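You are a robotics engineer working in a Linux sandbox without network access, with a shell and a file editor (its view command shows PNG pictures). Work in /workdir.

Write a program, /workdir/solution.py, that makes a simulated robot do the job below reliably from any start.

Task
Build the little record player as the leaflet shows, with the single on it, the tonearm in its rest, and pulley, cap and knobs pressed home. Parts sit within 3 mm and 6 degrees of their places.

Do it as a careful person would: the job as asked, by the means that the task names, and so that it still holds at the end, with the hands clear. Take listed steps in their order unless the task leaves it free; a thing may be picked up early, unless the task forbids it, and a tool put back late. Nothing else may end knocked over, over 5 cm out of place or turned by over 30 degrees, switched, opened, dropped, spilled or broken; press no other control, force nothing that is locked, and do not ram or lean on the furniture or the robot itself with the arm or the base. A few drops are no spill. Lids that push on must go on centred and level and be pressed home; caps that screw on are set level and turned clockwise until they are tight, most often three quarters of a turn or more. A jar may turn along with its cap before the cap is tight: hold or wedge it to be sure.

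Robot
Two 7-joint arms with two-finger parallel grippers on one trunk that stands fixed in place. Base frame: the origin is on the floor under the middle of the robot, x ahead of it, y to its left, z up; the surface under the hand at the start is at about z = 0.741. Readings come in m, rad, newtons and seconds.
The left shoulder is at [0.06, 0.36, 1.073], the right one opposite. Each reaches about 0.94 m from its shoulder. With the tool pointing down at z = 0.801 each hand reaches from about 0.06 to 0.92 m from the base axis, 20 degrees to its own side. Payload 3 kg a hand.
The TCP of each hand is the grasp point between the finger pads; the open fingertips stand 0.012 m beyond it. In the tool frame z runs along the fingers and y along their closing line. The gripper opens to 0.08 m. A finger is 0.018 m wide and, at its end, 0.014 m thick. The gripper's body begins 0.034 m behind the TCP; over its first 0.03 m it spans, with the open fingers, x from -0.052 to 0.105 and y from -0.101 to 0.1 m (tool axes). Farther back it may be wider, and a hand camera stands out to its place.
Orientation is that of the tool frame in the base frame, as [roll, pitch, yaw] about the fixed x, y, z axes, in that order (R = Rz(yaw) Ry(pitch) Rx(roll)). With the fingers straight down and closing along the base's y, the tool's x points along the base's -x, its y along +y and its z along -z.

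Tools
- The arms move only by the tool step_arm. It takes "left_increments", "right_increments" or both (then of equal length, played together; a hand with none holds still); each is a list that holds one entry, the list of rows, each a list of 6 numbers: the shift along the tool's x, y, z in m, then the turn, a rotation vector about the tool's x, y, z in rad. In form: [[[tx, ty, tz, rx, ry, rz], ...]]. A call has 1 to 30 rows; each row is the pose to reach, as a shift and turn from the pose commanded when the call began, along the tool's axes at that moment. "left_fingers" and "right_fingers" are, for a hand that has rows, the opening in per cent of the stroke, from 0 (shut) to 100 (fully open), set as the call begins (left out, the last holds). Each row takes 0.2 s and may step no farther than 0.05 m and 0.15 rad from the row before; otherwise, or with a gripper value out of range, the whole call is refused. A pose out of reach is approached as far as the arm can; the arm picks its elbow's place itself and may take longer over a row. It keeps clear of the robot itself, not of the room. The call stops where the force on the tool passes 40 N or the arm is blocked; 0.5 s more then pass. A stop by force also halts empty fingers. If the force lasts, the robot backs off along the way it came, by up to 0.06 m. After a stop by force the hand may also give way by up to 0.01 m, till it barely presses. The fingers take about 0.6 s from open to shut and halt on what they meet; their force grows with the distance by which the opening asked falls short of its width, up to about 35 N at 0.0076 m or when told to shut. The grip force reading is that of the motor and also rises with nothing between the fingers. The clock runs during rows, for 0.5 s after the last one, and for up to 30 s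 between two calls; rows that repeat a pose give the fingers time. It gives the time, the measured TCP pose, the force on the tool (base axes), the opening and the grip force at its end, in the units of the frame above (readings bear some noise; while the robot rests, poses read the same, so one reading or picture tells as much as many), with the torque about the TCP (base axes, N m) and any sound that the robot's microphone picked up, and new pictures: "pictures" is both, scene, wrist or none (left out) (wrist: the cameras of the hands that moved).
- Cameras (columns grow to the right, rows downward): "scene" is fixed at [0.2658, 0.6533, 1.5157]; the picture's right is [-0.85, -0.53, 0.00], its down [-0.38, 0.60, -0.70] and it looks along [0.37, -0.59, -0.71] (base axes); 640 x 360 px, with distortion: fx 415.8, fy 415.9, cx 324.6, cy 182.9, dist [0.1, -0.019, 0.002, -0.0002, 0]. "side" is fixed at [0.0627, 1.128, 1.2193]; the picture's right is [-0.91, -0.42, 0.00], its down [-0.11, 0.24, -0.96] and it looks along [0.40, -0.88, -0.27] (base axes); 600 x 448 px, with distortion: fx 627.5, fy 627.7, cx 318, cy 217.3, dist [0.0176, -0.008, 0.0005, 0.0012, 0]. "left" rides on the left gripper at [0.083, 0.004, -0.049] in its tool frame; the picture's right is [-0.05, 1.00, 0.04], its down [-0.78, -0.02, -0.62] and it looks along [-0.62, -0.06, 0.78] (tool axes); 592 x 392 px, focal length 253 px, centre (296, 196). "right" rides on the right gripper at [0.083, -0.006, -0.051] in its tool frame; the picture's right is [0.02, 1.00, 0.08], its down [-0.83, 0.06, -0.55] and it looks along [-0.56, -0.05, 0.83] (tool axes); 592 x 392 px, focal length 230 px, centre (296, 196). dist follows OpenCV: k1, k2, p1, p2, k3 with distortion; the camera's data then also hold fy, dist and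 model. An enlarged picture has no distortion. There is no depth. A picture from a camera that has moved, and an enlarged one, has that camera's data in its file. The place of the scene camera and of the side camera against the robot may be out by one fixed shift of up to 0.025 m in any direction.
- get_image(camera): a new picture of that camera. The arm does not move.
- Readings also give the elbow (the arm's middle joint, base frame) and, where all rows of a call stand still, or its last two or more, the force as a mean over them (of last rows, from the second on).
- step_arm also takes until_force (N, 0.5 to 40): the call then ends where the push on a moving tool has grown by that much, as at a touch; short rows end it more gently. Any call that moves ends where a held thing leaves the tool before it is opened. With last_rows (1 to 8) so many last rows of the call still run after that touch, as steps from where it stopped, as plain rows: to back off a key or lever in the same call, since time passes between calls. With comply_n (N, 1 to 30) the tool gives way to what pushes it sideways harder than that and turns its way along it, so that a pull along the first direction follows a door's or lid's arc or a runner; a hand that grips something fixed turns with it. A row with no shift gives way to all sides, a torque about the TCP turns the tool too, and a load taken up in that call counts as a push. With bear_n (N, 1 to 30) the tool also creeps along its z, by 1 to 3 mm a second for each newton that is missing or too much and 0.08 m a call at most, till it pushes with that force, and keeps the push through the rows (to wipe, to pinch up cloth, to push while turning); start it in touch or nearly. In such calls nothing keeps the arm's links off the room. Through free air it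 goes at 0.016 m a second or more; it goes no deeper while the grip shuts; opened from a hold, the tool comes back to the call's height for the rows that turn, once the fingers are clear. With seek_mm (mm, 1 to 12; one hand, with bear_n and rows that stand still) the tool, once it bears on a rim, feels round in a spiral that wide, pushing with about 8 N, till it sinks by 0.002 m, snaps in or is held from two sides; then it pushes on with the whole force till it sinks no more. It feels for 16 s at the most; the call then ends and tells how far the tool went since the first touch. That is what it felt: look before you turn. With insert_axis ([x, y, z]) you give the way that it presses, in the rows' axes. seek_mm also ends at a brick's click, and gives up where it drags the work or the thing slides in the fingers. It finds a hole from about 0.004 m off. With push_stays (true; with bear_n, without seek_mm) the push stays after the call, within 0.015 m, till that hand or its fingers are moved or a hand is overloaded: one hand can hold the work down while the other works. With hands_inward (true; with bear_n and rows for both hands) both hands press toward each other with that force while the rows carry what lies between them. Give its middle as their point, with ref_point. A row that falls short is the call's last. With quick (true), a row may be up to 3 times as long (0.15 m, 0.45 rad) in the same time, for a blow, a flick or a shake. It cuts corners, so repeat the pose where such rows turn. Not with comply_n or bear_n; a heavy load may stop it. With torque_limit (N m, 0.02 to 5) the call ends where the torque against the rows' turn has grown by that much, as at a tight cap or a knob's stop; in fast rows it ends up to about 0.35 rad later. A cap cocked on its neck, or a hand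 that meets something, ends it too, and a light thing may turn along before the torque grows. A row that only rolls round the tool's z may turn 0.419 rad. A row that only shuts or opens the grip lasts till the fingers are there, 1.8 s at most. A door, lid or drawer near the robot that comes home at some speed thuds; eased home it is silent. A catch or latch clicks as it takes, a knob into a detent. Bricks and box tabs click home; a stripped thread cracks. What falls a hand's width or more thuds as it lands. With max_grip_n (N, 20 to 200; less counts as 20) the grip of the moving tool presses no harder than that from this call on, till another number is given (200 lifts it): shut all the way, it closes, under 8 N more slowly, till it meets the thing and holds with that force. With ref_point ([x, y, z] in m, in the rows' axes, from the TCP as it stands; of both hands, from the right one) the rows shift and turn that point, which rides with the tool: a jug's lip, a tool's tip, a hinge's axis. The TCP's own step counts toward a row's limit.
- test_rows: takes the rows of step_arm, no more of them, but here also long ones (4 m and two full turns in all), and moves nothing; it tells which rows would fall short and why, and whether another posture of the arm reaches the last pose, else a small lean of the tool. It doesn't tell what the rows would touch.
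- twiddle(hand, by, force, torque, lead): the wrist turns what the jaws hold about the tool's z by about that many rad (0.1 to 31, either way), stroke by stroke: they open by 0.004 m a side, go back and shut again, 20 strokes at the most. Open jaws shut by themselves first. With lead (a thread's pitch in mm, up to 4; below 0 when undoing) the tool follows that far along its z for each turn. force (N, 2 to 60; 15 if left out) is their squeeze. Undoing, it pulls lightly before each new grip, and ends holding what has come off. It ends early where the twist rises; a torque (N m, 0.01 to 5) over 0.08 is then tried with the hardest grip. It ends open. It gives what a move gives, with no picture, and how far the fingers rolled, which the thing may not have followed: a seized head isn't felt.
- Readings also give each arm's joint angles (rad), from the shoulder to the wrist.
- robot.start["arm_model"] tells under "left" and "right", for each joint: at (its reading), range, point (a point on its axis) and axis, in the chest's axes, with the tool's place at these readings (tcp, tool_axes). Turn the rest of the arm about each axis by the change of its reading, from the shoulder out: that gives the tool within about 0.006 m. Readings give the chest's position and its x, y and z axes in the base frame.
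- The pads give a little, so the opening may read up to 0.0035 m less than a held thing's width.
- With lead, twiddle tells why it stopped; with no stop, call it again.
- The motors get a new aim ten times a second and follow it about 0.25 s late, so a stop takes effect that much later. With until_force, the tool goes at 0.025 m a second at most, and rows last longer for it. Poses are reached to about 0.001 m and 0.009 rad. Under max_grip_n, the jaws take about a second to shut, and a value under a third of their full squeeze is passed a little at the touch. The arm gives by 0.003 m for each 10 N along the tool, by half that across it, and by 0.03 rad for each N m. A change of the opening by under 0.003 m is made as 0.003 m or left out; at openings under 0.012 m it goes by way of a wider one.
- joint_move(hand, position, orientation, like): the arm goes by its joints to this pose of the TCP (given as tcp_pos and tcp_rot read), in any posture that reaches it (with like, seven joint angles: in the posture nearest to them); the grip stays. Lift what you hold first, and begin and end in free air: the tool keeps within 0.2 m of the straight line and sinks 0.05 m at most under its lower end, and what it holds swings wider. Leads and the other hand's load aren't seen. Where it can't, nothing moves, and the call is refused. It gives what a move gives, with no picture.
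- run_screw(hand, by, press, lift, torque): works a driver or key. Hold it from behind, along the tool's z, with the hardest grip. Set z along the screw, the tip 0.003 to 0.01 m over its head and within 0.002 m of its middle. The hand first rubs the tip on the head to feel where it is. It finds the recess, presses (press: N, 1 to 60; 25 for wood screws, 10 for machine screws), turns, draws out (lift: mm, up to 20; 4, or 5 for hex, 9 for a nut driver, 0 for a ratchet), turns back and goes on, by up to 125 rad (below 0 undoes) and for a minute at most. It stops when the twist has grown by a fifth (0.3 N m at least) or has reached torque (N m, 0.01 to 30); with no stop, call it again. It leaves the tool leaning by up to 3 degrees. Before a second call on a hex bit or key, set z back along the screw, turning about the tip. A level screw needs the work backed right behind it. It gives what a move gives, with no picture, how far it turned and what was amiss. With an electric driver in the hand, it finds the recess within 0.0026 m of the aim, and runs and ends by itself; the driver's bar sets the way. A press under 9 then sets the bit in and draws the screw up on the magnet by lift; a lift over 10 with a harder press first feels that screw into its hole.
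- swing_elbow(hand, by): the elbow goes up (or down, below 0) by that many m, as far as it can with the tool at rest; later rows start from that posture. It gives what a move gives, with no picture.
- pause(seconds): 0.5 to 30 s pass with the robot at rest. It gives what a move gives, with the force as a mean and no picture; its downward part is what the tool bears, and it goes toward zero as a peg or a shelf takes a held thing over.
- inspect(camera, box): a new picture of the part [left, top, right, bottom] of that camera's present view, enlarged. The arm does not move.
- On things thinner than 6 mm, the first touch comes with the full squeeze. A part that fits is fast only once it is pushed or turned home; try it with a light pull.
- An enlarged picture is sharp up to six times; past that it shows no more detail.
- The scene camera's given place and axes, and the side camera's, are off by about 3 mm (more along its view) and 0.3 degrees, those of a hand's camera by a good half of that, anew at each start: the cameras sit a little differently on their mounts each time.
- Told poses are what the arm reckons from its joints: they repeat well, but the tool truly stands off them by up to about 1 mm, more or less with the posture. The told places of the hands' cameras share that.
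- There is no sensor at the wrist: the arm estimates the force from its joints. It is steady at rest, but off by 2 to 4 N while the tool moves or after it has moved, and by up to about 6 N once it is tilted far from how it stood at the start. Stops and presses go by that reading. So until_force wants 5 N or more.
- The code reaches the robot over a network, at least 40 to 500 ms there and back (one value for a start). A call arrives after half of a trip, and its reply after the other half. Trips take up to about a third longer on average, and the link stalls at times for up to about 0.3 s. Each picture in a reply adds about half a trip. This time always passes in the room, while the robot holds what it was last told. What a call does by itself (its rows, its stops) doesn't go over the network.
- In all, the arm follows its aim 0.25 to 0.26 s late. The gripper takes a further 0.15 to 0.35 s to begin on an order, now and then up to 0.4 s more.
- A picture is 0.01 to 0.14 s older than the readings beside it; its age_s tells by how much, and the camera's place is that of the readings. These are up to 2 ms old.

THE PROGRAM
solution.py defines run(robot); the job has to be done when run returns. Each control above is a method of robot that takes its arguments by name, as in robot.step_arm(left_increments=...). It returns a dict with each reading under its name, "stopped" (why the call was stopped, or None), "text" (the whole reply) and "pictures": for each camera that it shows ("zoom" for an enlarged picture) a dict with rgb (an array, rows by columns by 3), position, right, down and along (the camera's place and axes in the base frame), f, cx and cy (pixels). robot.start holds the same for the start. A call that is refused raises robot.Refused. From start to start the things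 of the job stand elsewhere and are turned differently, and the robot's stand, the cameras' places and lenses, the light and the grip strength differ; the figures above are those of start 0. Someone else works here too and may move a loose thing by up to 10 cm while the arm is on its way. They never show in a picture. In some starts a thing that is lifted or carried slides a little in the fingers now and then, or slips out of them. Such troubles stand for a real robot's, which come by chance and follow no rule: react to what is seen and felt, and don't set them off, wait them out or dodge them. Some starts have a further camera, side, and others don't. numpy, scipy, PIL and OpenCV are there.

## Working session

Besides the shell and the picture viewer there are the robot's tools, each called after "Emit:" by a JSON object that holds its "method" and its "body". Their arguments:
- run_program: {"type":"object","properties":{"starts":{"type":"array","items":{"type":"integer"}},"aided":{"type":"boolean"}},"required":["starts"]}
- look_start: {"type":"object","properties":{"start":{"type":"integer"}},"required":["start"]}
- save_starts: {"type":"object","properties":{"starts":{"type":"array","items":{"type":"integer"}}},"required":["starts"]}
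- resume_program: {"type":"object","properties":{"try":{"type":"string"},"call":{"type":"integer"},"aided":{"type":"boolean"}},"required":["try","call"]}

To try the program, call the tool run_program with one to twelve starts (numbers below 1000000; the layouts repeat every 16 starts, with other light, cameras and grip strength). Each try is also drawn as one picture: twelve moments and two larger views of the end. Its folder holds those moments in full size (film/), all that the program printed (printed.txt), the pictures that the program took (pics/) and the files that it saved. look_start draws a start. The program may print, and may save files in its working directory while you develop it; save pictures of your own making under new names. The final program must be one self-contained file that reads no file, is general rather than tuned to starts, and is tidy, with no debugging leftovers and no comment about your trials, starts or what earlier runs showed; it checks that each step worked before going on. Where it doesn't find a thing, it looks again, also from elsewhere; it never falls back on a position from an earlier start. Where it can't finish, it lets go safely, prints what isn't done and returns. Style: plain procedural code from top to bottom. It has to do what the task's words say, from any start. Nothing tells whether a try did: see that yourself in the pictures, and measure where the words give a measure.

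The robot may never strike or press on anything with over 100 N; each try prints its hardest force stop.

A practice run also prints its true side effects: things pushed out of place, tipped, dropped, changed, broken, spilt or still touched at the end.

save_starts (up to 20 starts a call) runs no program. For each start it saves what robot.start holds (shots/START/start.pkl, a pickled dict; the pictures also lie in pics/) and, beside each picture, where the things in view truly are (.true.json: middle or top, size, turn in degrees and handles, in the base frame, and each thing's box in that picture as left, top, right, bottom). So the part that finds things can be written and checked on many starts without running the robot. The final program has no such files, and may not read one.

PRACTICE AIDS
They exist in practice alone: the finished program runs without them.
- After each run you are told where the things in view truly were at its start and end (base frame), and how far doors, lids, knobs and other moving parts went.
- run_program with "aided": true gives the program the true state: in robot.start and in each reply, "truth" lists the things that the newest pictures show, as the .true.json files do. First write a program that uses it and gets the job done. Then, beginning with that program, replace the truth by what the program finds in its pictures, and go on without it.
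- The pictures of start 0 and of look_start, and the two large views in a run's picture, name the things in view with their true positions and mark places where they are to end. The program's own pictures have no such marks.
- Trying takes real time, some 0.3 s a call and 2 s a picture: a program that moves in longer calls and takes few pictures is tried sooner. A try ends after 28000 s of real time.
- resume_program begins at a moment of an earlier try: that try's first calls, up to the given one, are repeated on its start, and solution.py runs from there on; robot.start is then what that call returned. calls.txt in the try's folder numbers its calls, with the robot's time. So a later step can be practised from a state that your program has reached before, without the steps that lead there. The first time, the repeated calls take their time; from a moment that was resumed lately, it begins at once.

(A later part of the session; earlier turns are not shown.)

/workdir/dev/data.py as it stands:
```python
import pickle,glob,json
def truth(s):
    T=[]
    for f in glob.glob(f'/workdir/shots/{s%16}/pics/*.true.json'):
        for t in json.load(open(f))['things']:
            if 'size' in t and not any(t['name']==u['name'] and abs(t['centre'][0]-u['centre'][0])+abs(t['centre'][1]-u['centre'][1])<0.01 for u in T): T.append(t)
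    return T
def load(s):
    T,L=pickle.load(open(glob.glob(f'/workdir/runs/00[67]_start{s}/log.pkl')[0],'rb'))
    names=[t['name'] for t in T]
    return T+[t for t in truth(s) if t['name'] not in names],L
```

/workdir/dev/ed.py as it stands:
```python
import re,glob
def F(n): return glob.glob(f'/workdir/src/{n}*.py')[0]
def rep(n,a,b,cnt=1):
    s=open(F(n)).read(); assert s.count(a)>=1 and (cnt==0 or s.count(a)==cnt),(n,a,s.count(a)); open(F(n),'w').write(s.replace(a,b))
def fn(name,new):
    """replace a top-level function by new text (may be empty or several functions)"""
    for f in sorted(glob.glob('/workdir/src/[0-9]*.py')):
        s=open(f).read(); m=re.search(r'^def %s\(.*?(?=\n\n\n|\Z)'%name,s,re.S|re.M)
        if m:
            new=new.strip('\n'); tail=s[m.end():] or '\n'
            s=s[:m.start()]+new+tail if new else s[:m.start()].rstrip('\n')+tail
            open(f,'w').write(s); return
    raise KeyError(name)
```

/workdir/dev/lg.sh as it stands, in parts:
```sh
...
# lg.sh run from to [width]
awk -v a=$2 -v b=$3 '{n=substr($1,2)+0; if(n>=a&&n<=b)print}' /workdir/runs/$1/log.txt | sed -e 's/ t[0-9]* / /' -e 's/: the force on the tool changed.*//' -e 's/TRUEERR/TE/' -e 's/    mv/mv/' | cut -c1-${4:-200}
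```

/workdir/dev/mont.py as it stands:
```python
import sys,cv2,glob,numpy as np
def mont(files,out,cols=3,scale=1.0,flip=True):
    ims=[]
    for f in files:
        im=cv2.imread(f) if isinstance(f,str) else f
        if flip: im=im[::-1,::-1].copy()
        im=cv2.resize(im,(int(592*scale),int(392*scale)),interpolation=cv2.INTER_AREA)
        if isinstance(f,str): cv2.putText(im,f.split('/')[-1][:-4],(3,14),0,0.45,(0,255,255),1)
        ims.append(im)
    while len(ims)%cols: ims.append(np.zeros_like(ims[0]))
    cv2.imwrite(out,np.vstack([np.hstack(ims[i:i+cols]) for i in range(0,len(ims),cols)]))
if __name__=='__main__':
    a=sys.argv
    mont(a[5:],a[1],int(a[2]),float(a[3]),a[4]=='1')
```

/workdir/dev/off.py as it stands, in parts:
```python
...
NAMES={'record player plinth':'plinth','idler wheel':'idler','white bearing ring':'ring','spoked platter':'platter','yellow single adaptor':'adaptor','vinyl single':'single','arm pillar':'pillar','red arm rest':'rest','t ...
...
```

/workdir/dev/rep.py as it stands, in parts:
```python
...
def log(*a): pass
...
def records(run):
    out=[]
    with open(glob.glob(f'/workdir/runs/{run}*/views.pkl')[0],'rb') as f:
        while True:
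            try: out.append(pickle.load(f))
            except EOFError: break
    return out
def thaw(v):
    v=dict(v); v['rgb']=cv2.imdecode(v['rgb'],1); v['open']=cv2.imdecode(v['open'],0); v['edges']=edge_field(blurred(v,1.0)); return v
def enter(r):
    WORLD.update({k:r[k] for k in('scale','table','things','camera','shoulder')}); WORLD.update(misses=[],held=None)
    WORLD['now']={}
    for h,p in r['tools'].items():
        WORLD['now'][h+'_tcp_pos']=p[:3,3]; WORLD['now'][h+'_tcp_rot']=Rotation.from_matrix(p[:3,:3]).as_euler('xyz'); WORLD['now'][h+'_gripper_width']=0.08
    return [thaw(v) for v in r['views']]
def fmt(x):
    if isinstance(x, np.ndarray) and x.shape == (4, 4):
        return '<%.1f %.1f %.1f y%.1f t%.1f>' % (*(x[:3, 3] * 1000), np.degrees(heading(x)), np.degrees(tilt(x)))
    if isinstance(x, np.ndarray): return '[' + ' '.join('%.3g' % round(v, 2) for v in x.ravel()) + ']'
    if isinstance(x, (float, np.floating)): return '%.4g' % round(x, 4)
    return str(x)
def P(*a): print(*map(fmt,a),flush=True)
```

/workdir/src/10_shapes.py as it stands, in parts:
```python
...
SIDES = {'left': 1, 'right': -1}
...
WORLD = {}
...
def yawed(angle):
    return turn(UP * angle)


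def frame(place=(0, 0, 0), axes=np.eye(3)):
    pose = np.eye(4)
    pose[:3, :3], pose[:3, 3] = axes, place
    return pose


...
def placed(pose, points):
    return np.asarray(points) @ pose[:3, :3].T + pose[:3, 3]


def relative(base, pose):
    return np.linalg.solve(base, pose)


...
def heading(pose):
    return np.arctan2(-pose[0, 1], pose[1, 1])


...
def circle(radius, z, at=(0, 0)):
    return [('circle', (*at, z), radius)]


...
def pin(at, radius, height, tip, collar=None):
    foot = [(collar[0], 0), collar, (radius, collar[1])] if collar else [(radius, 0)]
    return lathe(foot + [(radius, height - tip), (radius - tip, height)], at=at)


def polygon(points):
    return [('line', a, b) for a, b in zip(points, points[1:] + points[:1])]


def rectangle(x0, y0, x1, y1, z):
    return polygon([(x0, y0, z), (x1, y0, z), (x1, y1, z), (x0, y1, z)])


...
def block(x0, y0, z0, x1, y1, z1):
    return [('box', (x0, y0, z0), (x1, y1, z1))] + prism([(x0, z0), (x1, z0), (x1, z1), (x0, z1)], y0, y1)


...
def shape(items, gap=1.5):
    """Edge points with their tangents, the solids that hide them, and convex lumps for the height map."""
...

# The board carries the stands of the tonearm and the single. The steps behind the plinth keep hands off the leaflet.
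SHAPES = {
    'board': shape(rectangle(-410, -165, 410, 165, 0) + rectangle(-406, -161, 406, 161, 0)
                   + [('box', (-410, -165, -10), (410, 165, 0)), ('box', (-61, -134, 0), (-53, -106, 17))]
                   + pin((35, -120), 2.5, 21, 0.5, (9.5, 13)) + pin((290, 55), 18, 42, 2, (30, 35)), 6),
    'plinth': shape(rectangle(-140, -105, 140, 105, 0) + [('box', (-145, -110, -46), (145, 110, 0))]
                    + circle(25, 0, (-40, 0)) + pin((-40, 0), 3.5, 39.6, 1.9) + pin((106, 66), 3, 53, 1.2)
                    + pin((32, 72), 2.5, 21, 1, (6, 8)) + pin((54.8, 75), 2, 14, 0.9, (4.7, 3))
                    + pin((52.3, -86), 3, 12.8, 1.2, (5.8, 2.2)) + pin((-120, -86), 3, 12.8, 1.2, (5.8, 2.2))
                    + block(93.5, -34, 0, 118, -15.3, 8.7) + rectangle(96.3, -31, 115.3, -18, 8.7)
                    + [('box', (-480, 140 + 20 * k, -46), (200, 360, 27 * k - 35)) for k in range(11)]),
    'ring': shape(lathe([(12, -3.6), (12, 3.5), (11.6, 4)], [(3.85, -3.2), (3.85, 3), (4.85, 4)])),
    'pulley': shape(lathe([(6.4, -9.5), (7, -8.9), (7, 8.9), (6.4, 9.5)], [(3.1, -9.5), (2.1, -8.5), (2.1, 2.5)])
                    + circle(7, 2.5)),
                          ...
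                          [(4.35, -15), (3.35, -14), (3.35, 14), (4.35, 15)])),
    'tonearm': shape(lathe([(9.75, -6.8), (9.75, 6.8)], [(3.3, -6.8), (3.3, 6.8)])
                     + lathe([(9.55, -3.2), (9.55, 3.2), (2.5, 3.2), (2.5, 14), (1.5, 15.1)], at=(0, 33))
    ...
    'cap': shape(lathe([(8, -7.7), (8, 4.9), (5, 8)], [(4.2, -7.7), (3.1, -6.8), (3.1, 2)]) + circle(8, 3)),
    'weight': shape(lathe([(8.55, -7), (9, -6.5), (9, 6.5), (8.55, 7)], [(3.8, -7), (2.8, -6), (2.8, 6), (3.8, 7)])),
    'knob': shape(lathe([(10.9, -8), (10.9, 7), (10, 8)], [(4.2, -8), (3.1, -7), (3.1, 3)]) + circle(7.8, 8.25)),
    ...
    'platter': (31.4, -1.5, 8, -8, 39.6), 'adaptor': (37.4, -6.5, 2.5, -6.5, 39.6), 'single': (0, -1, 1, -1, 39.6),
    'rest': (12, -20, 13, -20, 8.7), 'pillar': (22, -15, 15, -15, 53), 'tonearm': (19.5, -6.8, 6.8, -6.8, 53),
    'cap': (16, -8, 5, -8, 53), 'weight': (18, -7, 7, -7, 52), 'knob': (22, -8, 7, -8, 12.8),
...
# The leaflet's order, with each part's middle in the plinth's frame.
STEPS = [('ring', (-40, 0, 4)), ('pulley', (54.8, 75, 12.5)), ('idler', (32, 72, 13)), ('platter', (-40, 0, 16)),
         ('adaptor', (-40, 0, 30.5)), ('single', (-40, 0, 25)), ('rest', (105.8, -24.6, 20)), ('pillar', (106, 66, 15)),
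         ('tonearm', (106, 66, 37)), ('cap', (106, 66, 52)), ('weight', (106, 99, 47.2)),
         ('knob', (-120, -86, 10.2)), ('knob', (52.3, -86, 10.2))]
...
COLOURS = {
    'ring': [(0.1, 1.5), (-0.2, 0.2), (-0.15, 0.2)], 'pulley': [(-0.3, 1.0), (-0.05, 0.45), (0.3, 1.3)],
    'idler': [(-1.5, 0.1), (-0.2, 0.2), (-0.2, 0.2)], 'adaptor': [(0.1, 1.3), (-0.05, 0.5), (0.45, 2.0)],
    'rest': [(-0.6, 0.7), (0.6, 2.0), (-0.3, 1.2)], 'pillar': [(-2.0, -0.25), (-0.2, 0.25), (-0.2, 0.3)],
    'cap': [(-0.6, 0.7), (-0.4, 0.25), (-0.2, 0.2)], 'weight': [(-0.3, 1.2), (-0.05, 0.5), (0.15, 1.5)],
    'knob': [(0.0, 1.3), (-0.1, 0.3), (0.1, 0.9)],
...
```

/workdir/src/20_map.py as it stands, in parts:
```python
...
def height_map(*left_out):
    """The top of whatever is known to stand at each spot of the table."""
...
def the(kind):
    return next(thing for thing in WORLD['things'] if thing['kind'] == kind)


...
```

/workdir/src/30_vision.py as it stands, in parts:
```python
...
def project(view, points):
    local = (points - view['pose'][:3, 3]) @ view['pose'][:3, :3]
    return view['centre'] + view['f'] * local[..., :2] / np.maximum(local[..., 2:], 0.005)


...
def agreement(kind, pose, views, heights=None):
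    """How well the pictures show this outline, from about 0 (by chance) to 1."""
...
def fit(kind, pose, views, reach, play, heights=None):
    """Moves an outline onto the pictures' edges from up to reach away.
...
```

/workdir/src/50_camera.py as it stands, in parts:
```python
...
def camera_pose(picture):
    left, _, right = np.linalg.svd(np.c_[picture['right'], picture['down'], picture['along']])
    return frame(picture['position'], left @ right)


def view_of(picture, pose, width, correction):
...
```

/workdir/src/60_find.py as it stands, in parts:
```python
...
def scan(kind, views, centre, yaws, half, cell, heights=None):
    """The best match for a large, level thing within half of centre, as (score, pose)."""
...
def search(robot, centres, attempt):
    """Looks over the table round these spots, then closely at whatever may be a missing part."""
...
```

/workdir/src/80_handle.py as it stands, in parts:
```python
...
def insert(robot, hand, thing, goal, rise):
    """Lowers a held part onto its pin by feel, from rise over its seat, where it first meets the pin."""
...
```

```bash
cd /workdir; cat > dev/t_pins.py <<'E'
from rep import *
PINS={'spindle':((-40,0),pin((0,0),3.5,39.6,1.9)),'circle':((-40,0),circle(25,0)),'pivot':((106,66),pin((0,0),3,53,1.2)),'idl':((32,72),pin((0,0),2.5,21,1,(6,8))),'mot':((54.8,75),pin((0,0),2,14,0.9,(4.7,3))),
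 'k1':((52.3,-86),pin((0,0),3,12.8,1.2,(5.8,2.2))),'k2':((-120,-86),pin((0,0),3,12.8,1.2,(5.8,2.2))),'sock':((105.8,-24.6),block(-12.3,-9.4,0,12.2,9.3,8.7)+rectangle(-9.5,-6.4,9.5,6.6,8.7))}
for k,(at,it) in PINS.items(): SHAPES[k]=shape(it)
res={k:[] for k in PINS}
for s in (4,1,2,3,6):
    R=records('011_start%d/'%s if 0 else '011_start%d'%s) if s!=1 else records('011_start1/../011_start1/') 
    cal=[r for r in R if r['tag']=='cal']; first=[r for r in R if r['tag']=='id'][0]; enter(first); pl=the('plinth')['pose']; V=[]
    for r in cal:
        v=thaw(r['views'][0]); v['pose']=v['pose']@WORLD['camera'][v['hand']]['correction']
        p=fit('plinth',pl,[v],0.003,(.003,)*3+(.005,)*3)
        if agreement('plinth',p,[v])>0.55: v['pose']=relative(p,v['pose']); V.append(v)
    for k,(at,it) in PINS.items():
        p0=frame(np.r_[at,0]*WORLD['scale']); p=fit(k,p0,V,0.0015,(.002,.002,.002,0,0,0)); res[k].append((p-p0)[:3,3]/WORLD['scale'])
for k in res: P(k,np.mean(res[k],0),np.std(res[k],0))
E
sed -i "s#glob.glob(f'/workdir/runs/{run}\*/views.pkl')\[0\]#f'/workdir/runs/{run}/views.pkl'#" dev/rep.py; sed -i "s#    R=records('011_start%d/'.*#    R=records('011_start%d'%s)#" dev/t_pins.py; python dev/t_pins.py
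python - <<'E'
import re,glob,numpy as np,collections
D=collections.defaultdict(list); T=collections.defaultdict(list); I=collections.defaultdict(list)
for f in glob.glob('/workdir/runs/011_*/log.txt'):
    kind=None;n=0
    for l in open(f):
        m=re.search(r'== (\w+) .* angle ([\d.]+)',l)
        if m: kind=m[1]; n=0; up=float(m[2])<10 or kind in('rest','tonearm')
        m=re.search(r'held \[(\S+).*change \[(.*?)\].*TRUEERR \[(.*?)\]',l)
        if m and up:
            if n==0: D[kind].append([float(m[1])]+list(map(float,m[2].split())))
            else: T[kind].append(list(map(float,m[3].split())))
            n+=1
for k in D: print(k,len(D[k]),np.mean(D[k],0).round(2),np.std(D[k],0).round(2),'TE',np.mean(T[k],0).round(1),np.std(T[k],0).round(1))
E
```

```text
spindle [0.11 0.15 0.18] [0.01 0.02 0.02]
circle [0.09 0.02 -0.2] [0.02 0.01 0.06]
pivot [-0.59 -0.55 0.22] [0.11 0.15 0.17]
idl [-0.41 -0.23 0.02] [0.04 0.09 0.1]
mot [-0.13 -0.03 -0.09] [0.07 0.11 0.26]
k1 [-0.03 0.11 0.06] [0.03 0.05 0.14]
k2 [0.09 0.15 0.11] [0.01 0.04 0.07]
sock [-0.51 -0.2 -1.61] [0.11 0.03 0.11]
ring 5 [ 0.85  0.25 -0.2  -0.12] [0.02 0.21 0.36 0.03] TE [-0.1 -0.1 -0.4] [0.5 0.4 0.3]
pulley 4 [ 0.96  0.5   0.25 -0.51] [0.02 0.19 0.35 0.14] TE [-0.1 -0.2 -0.2] [0.4 0.5 0.8]
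idler 4 [ 0.85 -0.16 -0.29  0.01] [0.05 0.32 0.43 0.13] TE [-0.2 -0.1 -0.4] [0.4 0.2 0.6]
platter 5 [0.69 0.09 0.09 1.06] [0.19 0.12 0.35 2.36] TE [-0.7  0.5  0. ] [0.4 0.7 0.4]
adaptor 4 [ 0.79  0.2   0.14 -0.06] [0.05 0.06 0.38 0.1 ] TE [-0.3  0.1 -0.6] [0.5 0.4 0.5]
rest 4 [ 0.85 -0.6  -0.34  0.2 ] [0.05 0.4  0.22 0.22] TE [ 0.2  0.3 -0.8] [0.6 0.5 0.7]
pillar 3 [ 0.83 -0.03  0.01  0.15] [0.06 0.21 0.13 0.11] TE [-0.  -0.  -0.7] [0.4 0.2 0.7]
tonearm 3 [ 0.65  0.75  0.29 -0.66] [0.04 0.12 0.16 0.24] TE [ 0.3 -0.2  0. ] [0.4 0.4 0.4]
cap 3 [ 0.93 -0.22  0.22  0.15] [0.02 0.28 0.11 0.26] TE [ 0.4  0.  -0.5] [0.4 0.2 0.7]
weight 3 [ 0.94  0.51 -0.1  -0.42] [0.02 0.38 0.29 0.22] TE [ 0.1 -0.3 -0.4] [0.3 0.4 0.6]
knob 6 [ 0.72 -0.07 -0.02  0.07] [0.04 0.3  0.61 0.17] TE [ 0.   0.1 -0.5] [0.3 0.4 0.7]
```

```bash
cd /workdir; cat > dev/ev.py <<'E'
"""events in runs: ev.py prefix"""
import re,glob,sys,numpy as np
for f in sorted(glob.glob(f'/workdir/runs/{sys.argv[1]}*/log.txt')):
    out=[];kind='';seq=[];last=None;te=[];sn=0;cal=''
    for l in open(f):
        n=l.split()[0]
        m=re.search(r'== (\w+) aside (\S+) above (\S+) angle (\S+)',l)
        if m:
            kind=m[1]
            if not seq: out.append('first'+n)
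            seq.append(kind[:4])
        m=re.search(r'held \[(.*?)\] change \[(.*?)\] \[(.*?)\](.*)',l)
        if m:
            s,a,b=[np.array(m[k].split(),float) for k in(1,2,3)]
            e=re.search(r'TRUEERR \[(.*?)\]',m[4]); e=np.array(e[1].split(),float) if e else np.zeros(3)
            if np.linalg.norm(a)>1.6 or np.linalg.norm(b)>2.5 or s.max()<0.5 or np.hypot(*e[:2])>2: out.append(f'{n} held {kind} {s.max():.2f} {a.round(1).tolist()} {b.round().astype(int).tolist()} TE{e.tolist()}'.replace(', ',' '))
        m=re.search(r'before grip (\S+) \[(.*?)\]',l)
        if m and (float(m[1])<0.45 or np.linalg.norm(np.array(m[2].split(),float))>2): out.append(f'{n} pre {kind} {m[1]} [{m[2]}]')
        m=re.search(r'plinth ([\d.-]+) \[(.*?)\]',l)
        if m and (float(m[1])<0.4 or np.linalg.norm(np.array(m[2].split(),float)[:2])>2): out.append(f'{n} plinth {kind} {m[1]} [{m[2]}]')
        m=re.search(r'calibrated.*worst (\S+)',l)
        if m: out.append('cal'+m[1])
        m=re.search(r' (MISS|MET|LOST|SEEK|UNTANGLE|SEARCH|SETDOWN|BLOCKED|EMPTY|REFIND|REFUSED)\b(.{0,14})',l)
        if m: out.append(f'{n} {m[1]} {kind}{m[2].rstrip()}')
        m=re.search(r'heard: (\w+)',l)
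        if m:
            if m[1]=='snap': sn+=1
            else: out.append(f'{n} {m[1]} {kind}')
        m=re.search(r'stopped .*?: (.{0,40})',l)
        if m and 'changed by as much' not in l: out.append(f'{n} STOP {m[1]}')
    c={k:seq.count(k) for k in seq}; norm={'pull':4,'cap':3,'knob':6}
    print('*',f.split('/')[-2][4:],n,'snaps',sn,' '.join(f'{k}{v}' for k,v in c.items() if v!=norm.get(k,2)),'|','; '.join(out[:int(sys.argv[2]) if len(sys.argv)>2 else 14]))
E
python dev/ev.py 011
```

```text
* start1 #521 snaps 4  | cal4.73; first#133; #226 MET idler at 12 rise 12
* start11 #339 snaps 0 pull6 | cal8.2; cal8.69; cal3.79; #153 MISS  right goal <5; first#205; #288 MISS pulley right goal <6
* start2 #390 snaps 0 pull6 | cal2.16; #244 MISS  left goal <80; #246 MISS  left goal <51; first#260; #381 held pulley 0.90 [1.1 0.6 -1.1] [0 0 0] TE[-0.3 -0.7 -0.5]
* start3 #463 snaps 1 plat3 pill6 | cal4.28; first#131; #225 MET idler at 11.9 rise; #245 held platter 0.58 [-1.4 -0.1 -2.3] [0 0 3] TE[-1.0 1.3 0.2]; #247 held platter 0.63 [-0.1 0.3 -0.2] [0 0 0] TE[-1.5 2.0 -0.4]; #248 plinth platter 0.684 [-1.89 0.76 0.11]; #265 pre platter 0.324 [-0.57 0.37 0.02]; #269 held platter 0.33 [-0.0 0.2 5.8] [1 1 0] TE[-0.5 -0.6 -0.6]; #271 held platter 0.42 [0.2 0.3 -0.3] [1 1 2] TE[-0.3 -0.6 -0.1]
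* start4 #528 snaps 4  | cal1.68; first#138; #173 held pulley 0.66 [-1.6 0.0 1.1] [0 0 0] TE[-0.9 -0.9 0.3]; #467 held knob 0.48 [-0.3 0.1 0.1] [0 0 0] TE[-0.3 0.0 -0.1]
* start6 #552 snaps 4  | cal4.41; first#143; #483 plinth knob 0.61 [-2.09 0.46 -2.23]
```

```bash
cd /workdir; python dev/mont.py view/m.png 3 0.7 0 runs/011_start3/o248*plinth0.jpg runs/011_start6/o483*plinth0.jpg runs/011_start3/o247*0.jpg runs/011_start1/o*plinth0.jpg 2>&1 | tail -1; ls runs/011_start1/o*plinth0.jpg | wc -l; for s in 4 1 6 3; do grep -h " plinth 0" runs/011_start$s/log.txt | sed -e 's/#[0-9]* t[0-9]* plinth//' | tr '\n' ';'; echo; done
```

```text
27
 0.705 [-0.1 0.37 0.07] -0.0289; 0.587 [0.67 -0.61 0.39] -0.0255; 0.576 [-0.38 0.69 -0.33] 0.022; 0.596 [-0.33 0.03 0.06] 0.0099; 0.638 [0.09 0.02 -0.31] -0.0333; 0.528 [0.4 -0.05 0.32] 0.142; 0.646 [-0.24 -0.23 -0.69] -0.309; 0.507 [1.12 -0.18 1.25] 0.202; 0.494 [-0.77 -0.11 -0.69] -0.065; 0.62 [1.15 -0.26 0.85] -0.0137; 0.63 [-1.8 0.6 -1.04] 0.161; 0.721 [-0.04 -0.45 0.51] -0.0589;
 0.716 [-0.11 -0.16 -0.02] -0.0197; 0.617 [-0.29 0.04 -0.16] -0.0872; 0.638 [0.28 -0.09 0.25] 0.0281; 0.673 [-0.11 0.19 0.19] 0.0173; 0.642 [0.24 -0 -0.29] 0.0281; 0.635 [-0.98 0.56 -0.99] 0.458; 0.676 [0.42 -0.64 0.24] -0.591; 0.623 [0.47 -0.31 -0.07] 0.184; 0.462 [0.43 0.04 0.59] -0.0929; 0.78 [0.34 0.01 1.42] 0.118; 0.576 [-0.38 -0.12 -1.28] -0.0483; 0.672 [-0.36 -0.29 0.67] 0.0674;
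 0.65 [0.34 0.09 -0.53] 0.0011; 0.607 [0.91 0.02 0.26] -0.0491; 0.569 [-0.42 0.44 -0.4] 0.143; 0.554 [-0.48 -0.58 0.16] -0.0726; 0.663 [-0.16 0.26 -0.24] -0.0221; 0.581 [-0.09 0.07 -0.15] 0.0685; 0.624 [1.01 -0.89 0.56] -0.204; 0.494 [0.24 0.32 0.44] 0.147; 0.497 [-0.07 -0.32 -0.24] -0.0357; 0.708 [1 0.15 0.99] 0.0118; 0.61 [-2.09 0.46 -2.23] -0.0218; 0.656 [0.28 -0.49 0.76] 0.0571;
 0.747 [-0.15 -0.12 -0.2] -0.003; 0.608 [0.95 -0.39 0.42] -0.0363; 0.641 [-0.42 -0.1 -0.56] -0.0424; 0.684 [-1.89 0.76 0.11] 0.2; 0.616 [-0.02 -0.1 -0.02] 0.0166; 0.664 [-0.13 0.3 -0.4] -0.0464; 0.617 [0.13 0.03 -0.08] 0.135;
```

View /workdir/view/m.png

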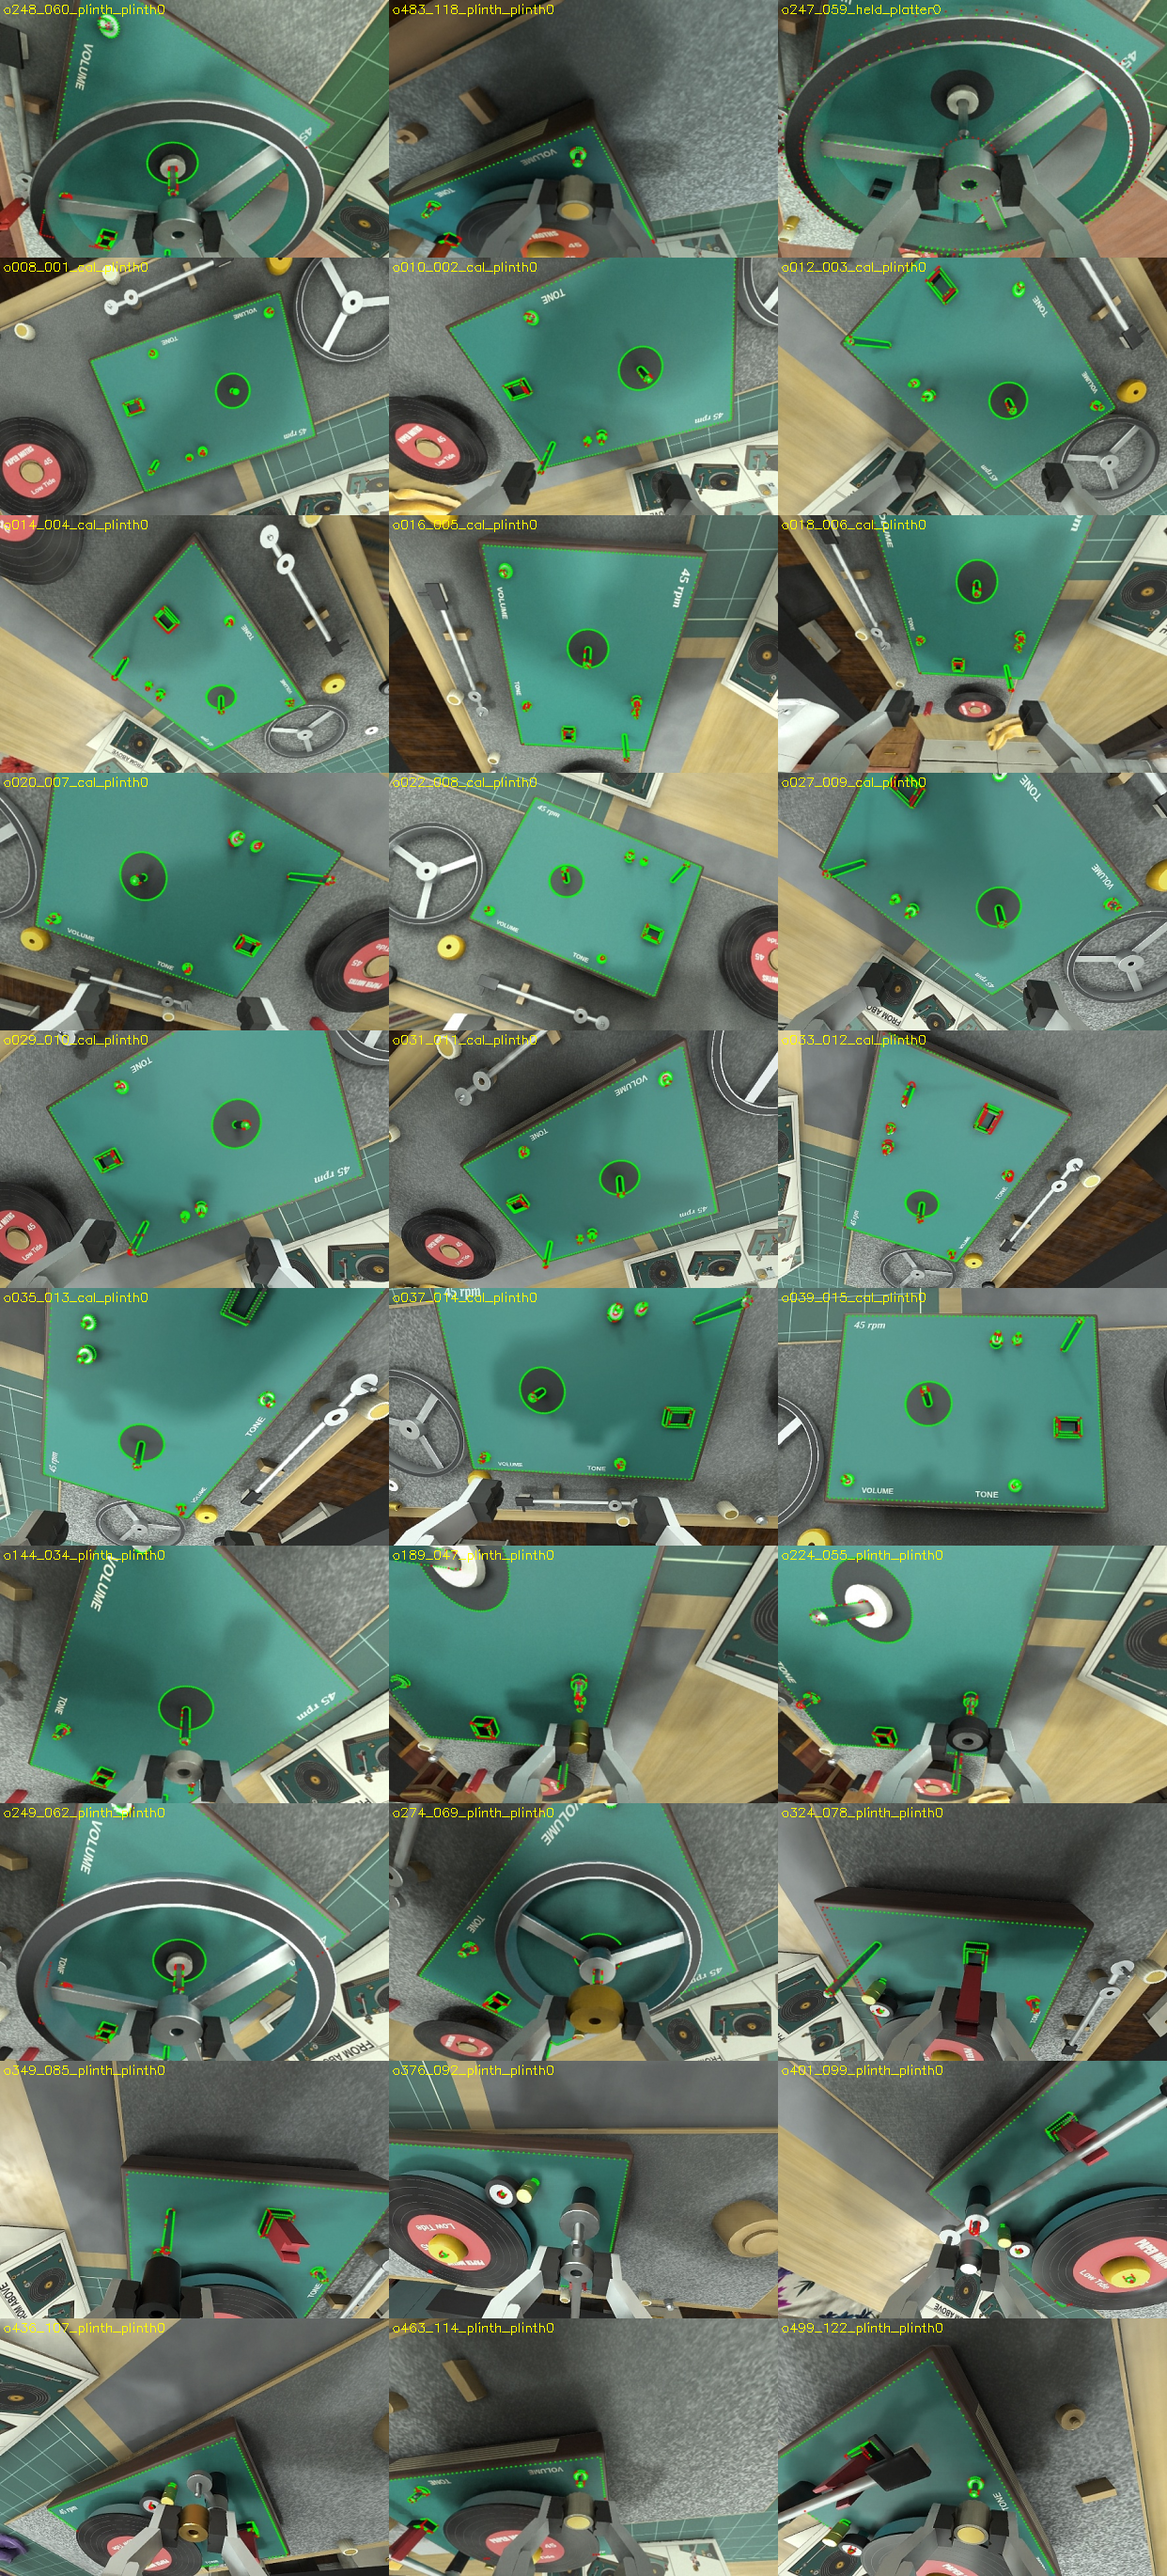

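```bash
cd /workdir; cat > /tmp/l.py <<'E'
import sys; sys.path.insert(0,'/workdir/dev')
from rep import *
from data import truth
for s in range(16):
    T=truth(s) if s==0 else load(96+s)[0]
    pl=[t for t in T if 'plinth' in t['name']][0]; b=[t for t in T if 'project board' in t['name']][0]; Pp=frame(pl['centre'],yawed(np.radians(pl['yaw'])))
    ys=max((relative(Pp,frame(t['centre']))[1,3],relative(Pp,frame(t['centre']))[0,3],t['name'][-6:]) for t in T if NAMES.get(t['name']) in COLOURS)
    o=''
    for t in T:
        if 'leaflet' in t['name']:
            r=relative(Pp,frame(t['centre'],yawed(np.radians(t['yaw'])))); o=fmt(r)+str(t['size'])+str(t['tilt'])+str(t['foot_top_z'])
    print(s,'%.0f %.0f %s'%(ys[0]*1000,ys[1]*1000,ys[2]),o,[t['name'][:14] for t in T if t['name'] not in NAMES][:4])
E
python /tmp/l.py
```

```text
0 -35 180 ot cap <-207.0 283.0 81.0 y-8.0 t0.0>[0.434, 0.199, 0.274]0[0.741, 1.016] []
1 45 399 weight  []
2 127 139 weight <-119.3 250.1 78.0 y9.0 t0.0>[0.421, 0.193, 0.266]0[0.739, 1.005] []
3 70 439 pillar  []
4 -38 177 weight  ['duster']
5 -10 388 m knob <-194.0 271.3 83.0 y2.0 t0.0>[0.446, 0.205, 0.282]0[0.741, 1.023] []
6 36 189 pillar <-46.7 316.9 68.0 y-4.0 t0.0>[0.404, 0.185, 0.255]0[0.738, 0.993] []
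7 148 237 pillar <-167.6 259.8 82.0 y5.0 t0.0>[0.433, 0.199, 0.274]0[0.732, 1.006] []
8 108 175 m knob <-214.7 234.3 78.0 y20.0 t0.0>[0.423, 0.194, 0.267]0[0.75, 1.017] []
9 45 431 weight  []
10 150 191 ot cap <-151.8 331.3 69.0 y11.0 t0.0>[0.395, 0.181, 0.25]0[0.74, 0.99] []
11 125 191 m knob <-204.0 281.7 75.0 y-2.0 t0.0>[0.426, 0.195, 0.269]0[0.732, 1.001] []
12 -8 204 weight  ['duster']
13 94 262 m knob <-102.2 254.7 64.0 y-8.0 t0.0>[0.393, 0.18, 0.248]0[0.742, 0.99] []
14 80 -231 g ring <-75.1 265.1 82.0 y-3.0 t0.0>[0.437, 0.2, 0.276]0[0.73, 1.006] []
15 -1 202 m knob  []
```

```bash
cd /workdir; cat > /tmp/l.py <<'E'
import sys; sys.path.insert(0,'/workdir/dev')
from rep import *
ims=[]
for s,run in ((98,'011_start2'),(107,'011_start11')):
    T=load(s)[0]; t=[t for t in T if 'leaflet' in t['name']][0]; R=records(run); enter([r for r in R if r['tag']=='id'][0])
    n=[r for r in R if r['tag']=='cal']; fs=sorted(f for f in glob.glob(f'runs/{run}/pics/*_zoom.json') if 'true' not in f)
    k=len(n)+2*(1 if s==98 else 3)
    for f in fs[k:k+2]:
        p=json.load(open(f)); im=cv2.imread(f[:-4]+'png'); v={'pose':camera_pose(p),'f':p['f'],'centre':np.array([p['cx'],p['cy']])}
        Pz=frame(np.r_[t['centre'][:2],WORLD['table']],yawed(np.radians(t['yaw']))); a,b,c=t['size']
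        for _,u,w in block(-a/2,-b/2,0,a/2,b/2,c)[1:]:
            q=project(v,placed(Pz,np.linspace(u,w,20))); cv2.polylines(im,[q.astype(np.int32)],False,(255,0,255),1)
        ims.append(im)
mont(ims,'/workdir/view/m.png',2,0.9,0)
E
python /tmp/l.py
```

```text
(no output)
```

View /workdir/view/m.png

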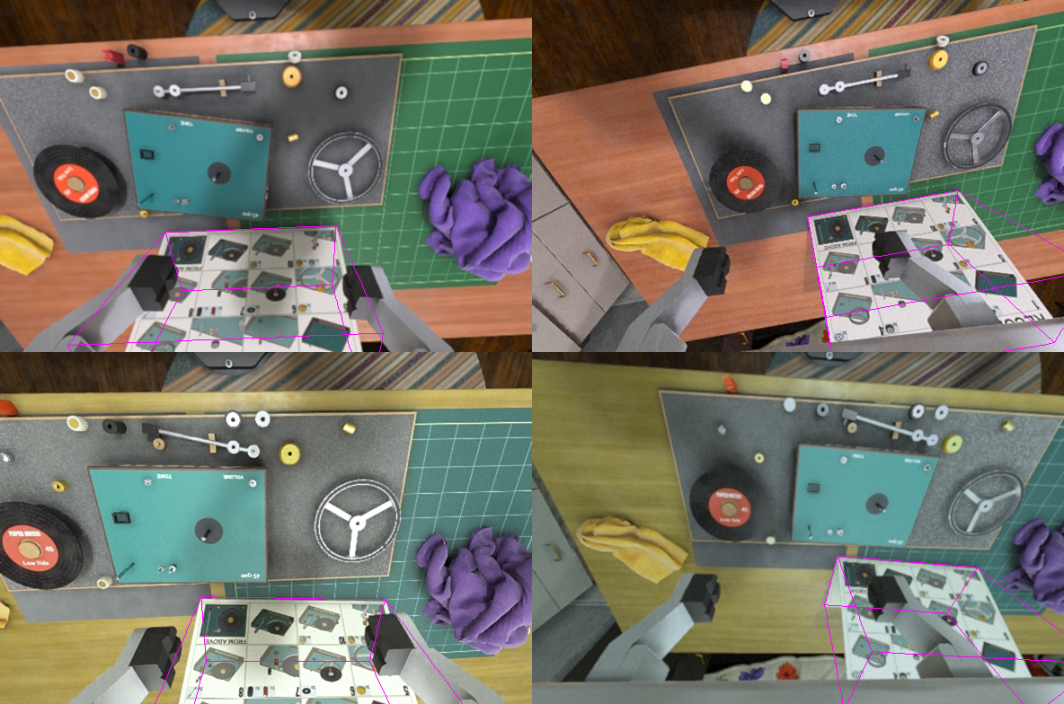

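```bash
cd /workdir; cat > /tmp/e2.py <<'E'
import sys; sys.path.insert(0,'/workdir/dev')
from ed import *
rep('10',"# The board carries the stands of the tonearm and the single. The steps behind the plinth keep hands off the leaflet.",
'''def leaflet(half):
    """A page that leans back from the middle of its foot, with steps under it for the height map."""
    return shape(polygon([(-half, 120, 165), (-half, 0, 0), (half, 0, 0), (half, 120, 165)])[:3]
                 + [('lump', *itertools.product((-half - 6, half + 6), (10 * k - 6, 230), [14 * k + 14])) for k in range(22)], 4)


LEAFLETS = {f'leaflet {half}': leaflet(half) for half in range(195, 250, 5)}

# The board carries the stands of the tonearm and the single.''')
rep('10',"SHAPES = {\n","SHAPES = {\n    **LEAFLETS,\n")
rep('10','''pin((106, 66), 3, 53, 1.2)
                    + pin((32, 72), 2.5, 21, 1, (6, 8)) + pin((54.8, 75), 2, 14, 0.9, (4.7, 3))''','''pin((105.4, 65.5), 3, 53, 1.2)
                    + pin((31.6, 71.8), 2.5, 21, 1, (6, 8)) + pin((54.7, 75), 2, 14, 0.9, (4.7, 3))''')
rep('10','''+ block(93.5, -34, 0, 118, -15.3, 8.7) + rectangle(96.3, -31, 115.3, -18, 8.7)
                    + [('box', (-480, 140 + 20 * k, -46), (200, 360, 27 * k - 35)) for k in range(11)]),''','''+ block(93.1, -34.2, 0, 117.6, -15.5, 7.2) + rectangle(95.9, -31.3, 114.8, -18.3, 7.2)),''')
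rep('10',"(54.8, 75, 12.5)), ('idler', (32, 72, 13))","(54.7, 75, 12.8)), ('idler', (31.6, 71.8, 13.5))")
rep('10',"(105.8, -24.6, 20)), ('pillar', (106, 66, 15))","(105.4, -24.8, 20)), ('pillar', (105.4, 65.5, 15))")
rep('10',"(106, 66, 37)), ('cap', (106, 66, 52)), ('weight', (106, 99, 47.2))","(105.4, 65.5, 37)), ('cap', (105.4, 65.5, 52.3)), ('weight', (105.4, 98.7, 46.5))")
rep('10',"[(6.4, -9.5), (7, -8.9), (7, 8.9), (6.4, 9.5)]","[(6.45, -9.5), (7.05, -8.9), (7.05, 8.9), (6.45, 9.5)]")
rep('10',"[(8.55, -7), (9, -6.5), (9, 6.5), (8.55, 7)]","[(8.6, -7), (9.05, -6.5), (9.05, 6.5), (8.6, 7)]")
rep('10',"[(9.75, -6.8), (9.75, 6.8)]","[(9.85, -6.8), (9.85, 6.8)]")
rep('10',"'rest': (12, -20, 13, -20, 8.7)","'rest': (12, -20, 13, -20, 8)")
E
python /tmp/e2.py; cat > /tmp/l.py <<'E'
import sys; sys.path.insert(0,'/workdir/dev')
from rep import *
for s,run in ((98,'011_start2'),(107,'011_start11'),(102,'011_start6'),(97,'011_start1'),(99,'011_start3'),(100,'011_start4')):
    T=load(s)[0]; R=records(run); enter([r for r in R if r['tag']=='id'][0])
    n=[r for r in R if r['tag']=='cal']; fs=sorted(f for f in glob.glob(f'runs/{run}/pics/*_zoom.json') if 'true' not in f)
    fs.sort(key=lambda f:int(f.split('/')[-1].split('_')[0]))
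    k=len(n)+2*(3 if s==107 else 1); V=[]
    for f,hand in zip(fs[k:k+2],SIDES):
        p=json.load(open(f)); p['rgb']=cv2.imread(f[:-4]+'png')[...,::-1].copy()
        V.append(view_of(p,camera_pose(p)@np.linalg.inv(WORLD['camera'][hand]['mount']),0.08,WORLD['camera'][hand]['correction']))
    pl=the('plinth')['pose']; t0=time.time(); c=np.r_[placed(pl,[-0.13,0.22,0])[:2],WORLD['table']]
    r=[(*scan(k,V,c,heading(pl)+np.arange(-0.45,0.45,0.02),0.18,0.005,height_map()),k) for k in LEAFLETS]
    b=max(r,key=lambda x:x[0]); P(s,np.array([x[0] for x in r]),b[1],int(b[2][-3:])*2*WORLD['scale'],time.time()-t0)
    for t in T:
        if 'leaflet' in t['name']: P('   true',frame(t['centre'],yawed(np.radians(t['yaw'])))@frame([0,-t['size'][1]/2,0]),t['size'][0])
E
python /tmp/l.py; python dev/mont.py view/m.png 2 0.9 0 runs/011_start3/film/00* runs/011_start3/film/11*
```

```text
98 [0.56 0.57 0.59 0.57 0.59 0.64 0.72 0.8 0.86 0.77 0.73] <845.4 112.0 738.7 y-84.4 t0.0> 0.4342 4.492
   true <844.0 108.9 872.0 y-84.0 t0.0> 0.421
107 [0.59 0.58 0.54 0.56 0.59 0.63 0.62 0.66 0.64 0.63 0.6] <856.1 186.9 731.6 y-94.7 t0.0> 0.4528 4.997
   true <849.9 175.5 866.0 y-95.0 t0.0> 0.426
102 [0.65 0.66 0.67 0.66 0.64 0.6 0.58 0.57 0.54 0.53 0.54] <829.5 48.8 737.3 y-84.4 t0.0> 0.4058 5.185
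   true <827.0 55.3 865.0 y-84.0 t0.0> 0.404
97 [0.72 0.7 0.78 0.72 0.65 0.65 0.64 0.65 0.64 0.62 0.63] <815.6 316.0 742.9 y-84.9 t0.0> 0.4049 5.018
99 [0.51 0.59 0.65 0.64 0.58 0.56 0.58 0.57 0.56 0.57 0.57] <891.7 119.6 743.0 y-80.4 t0.0> 0.399 5.224
100 [0.55 0.55 0.6 0.63 0.62 0.62 0.62 0.57 0.53 0.52 0.5] <913.8 52.8 745.5 y-90.5 t0.0> 0.3985 4.716
```

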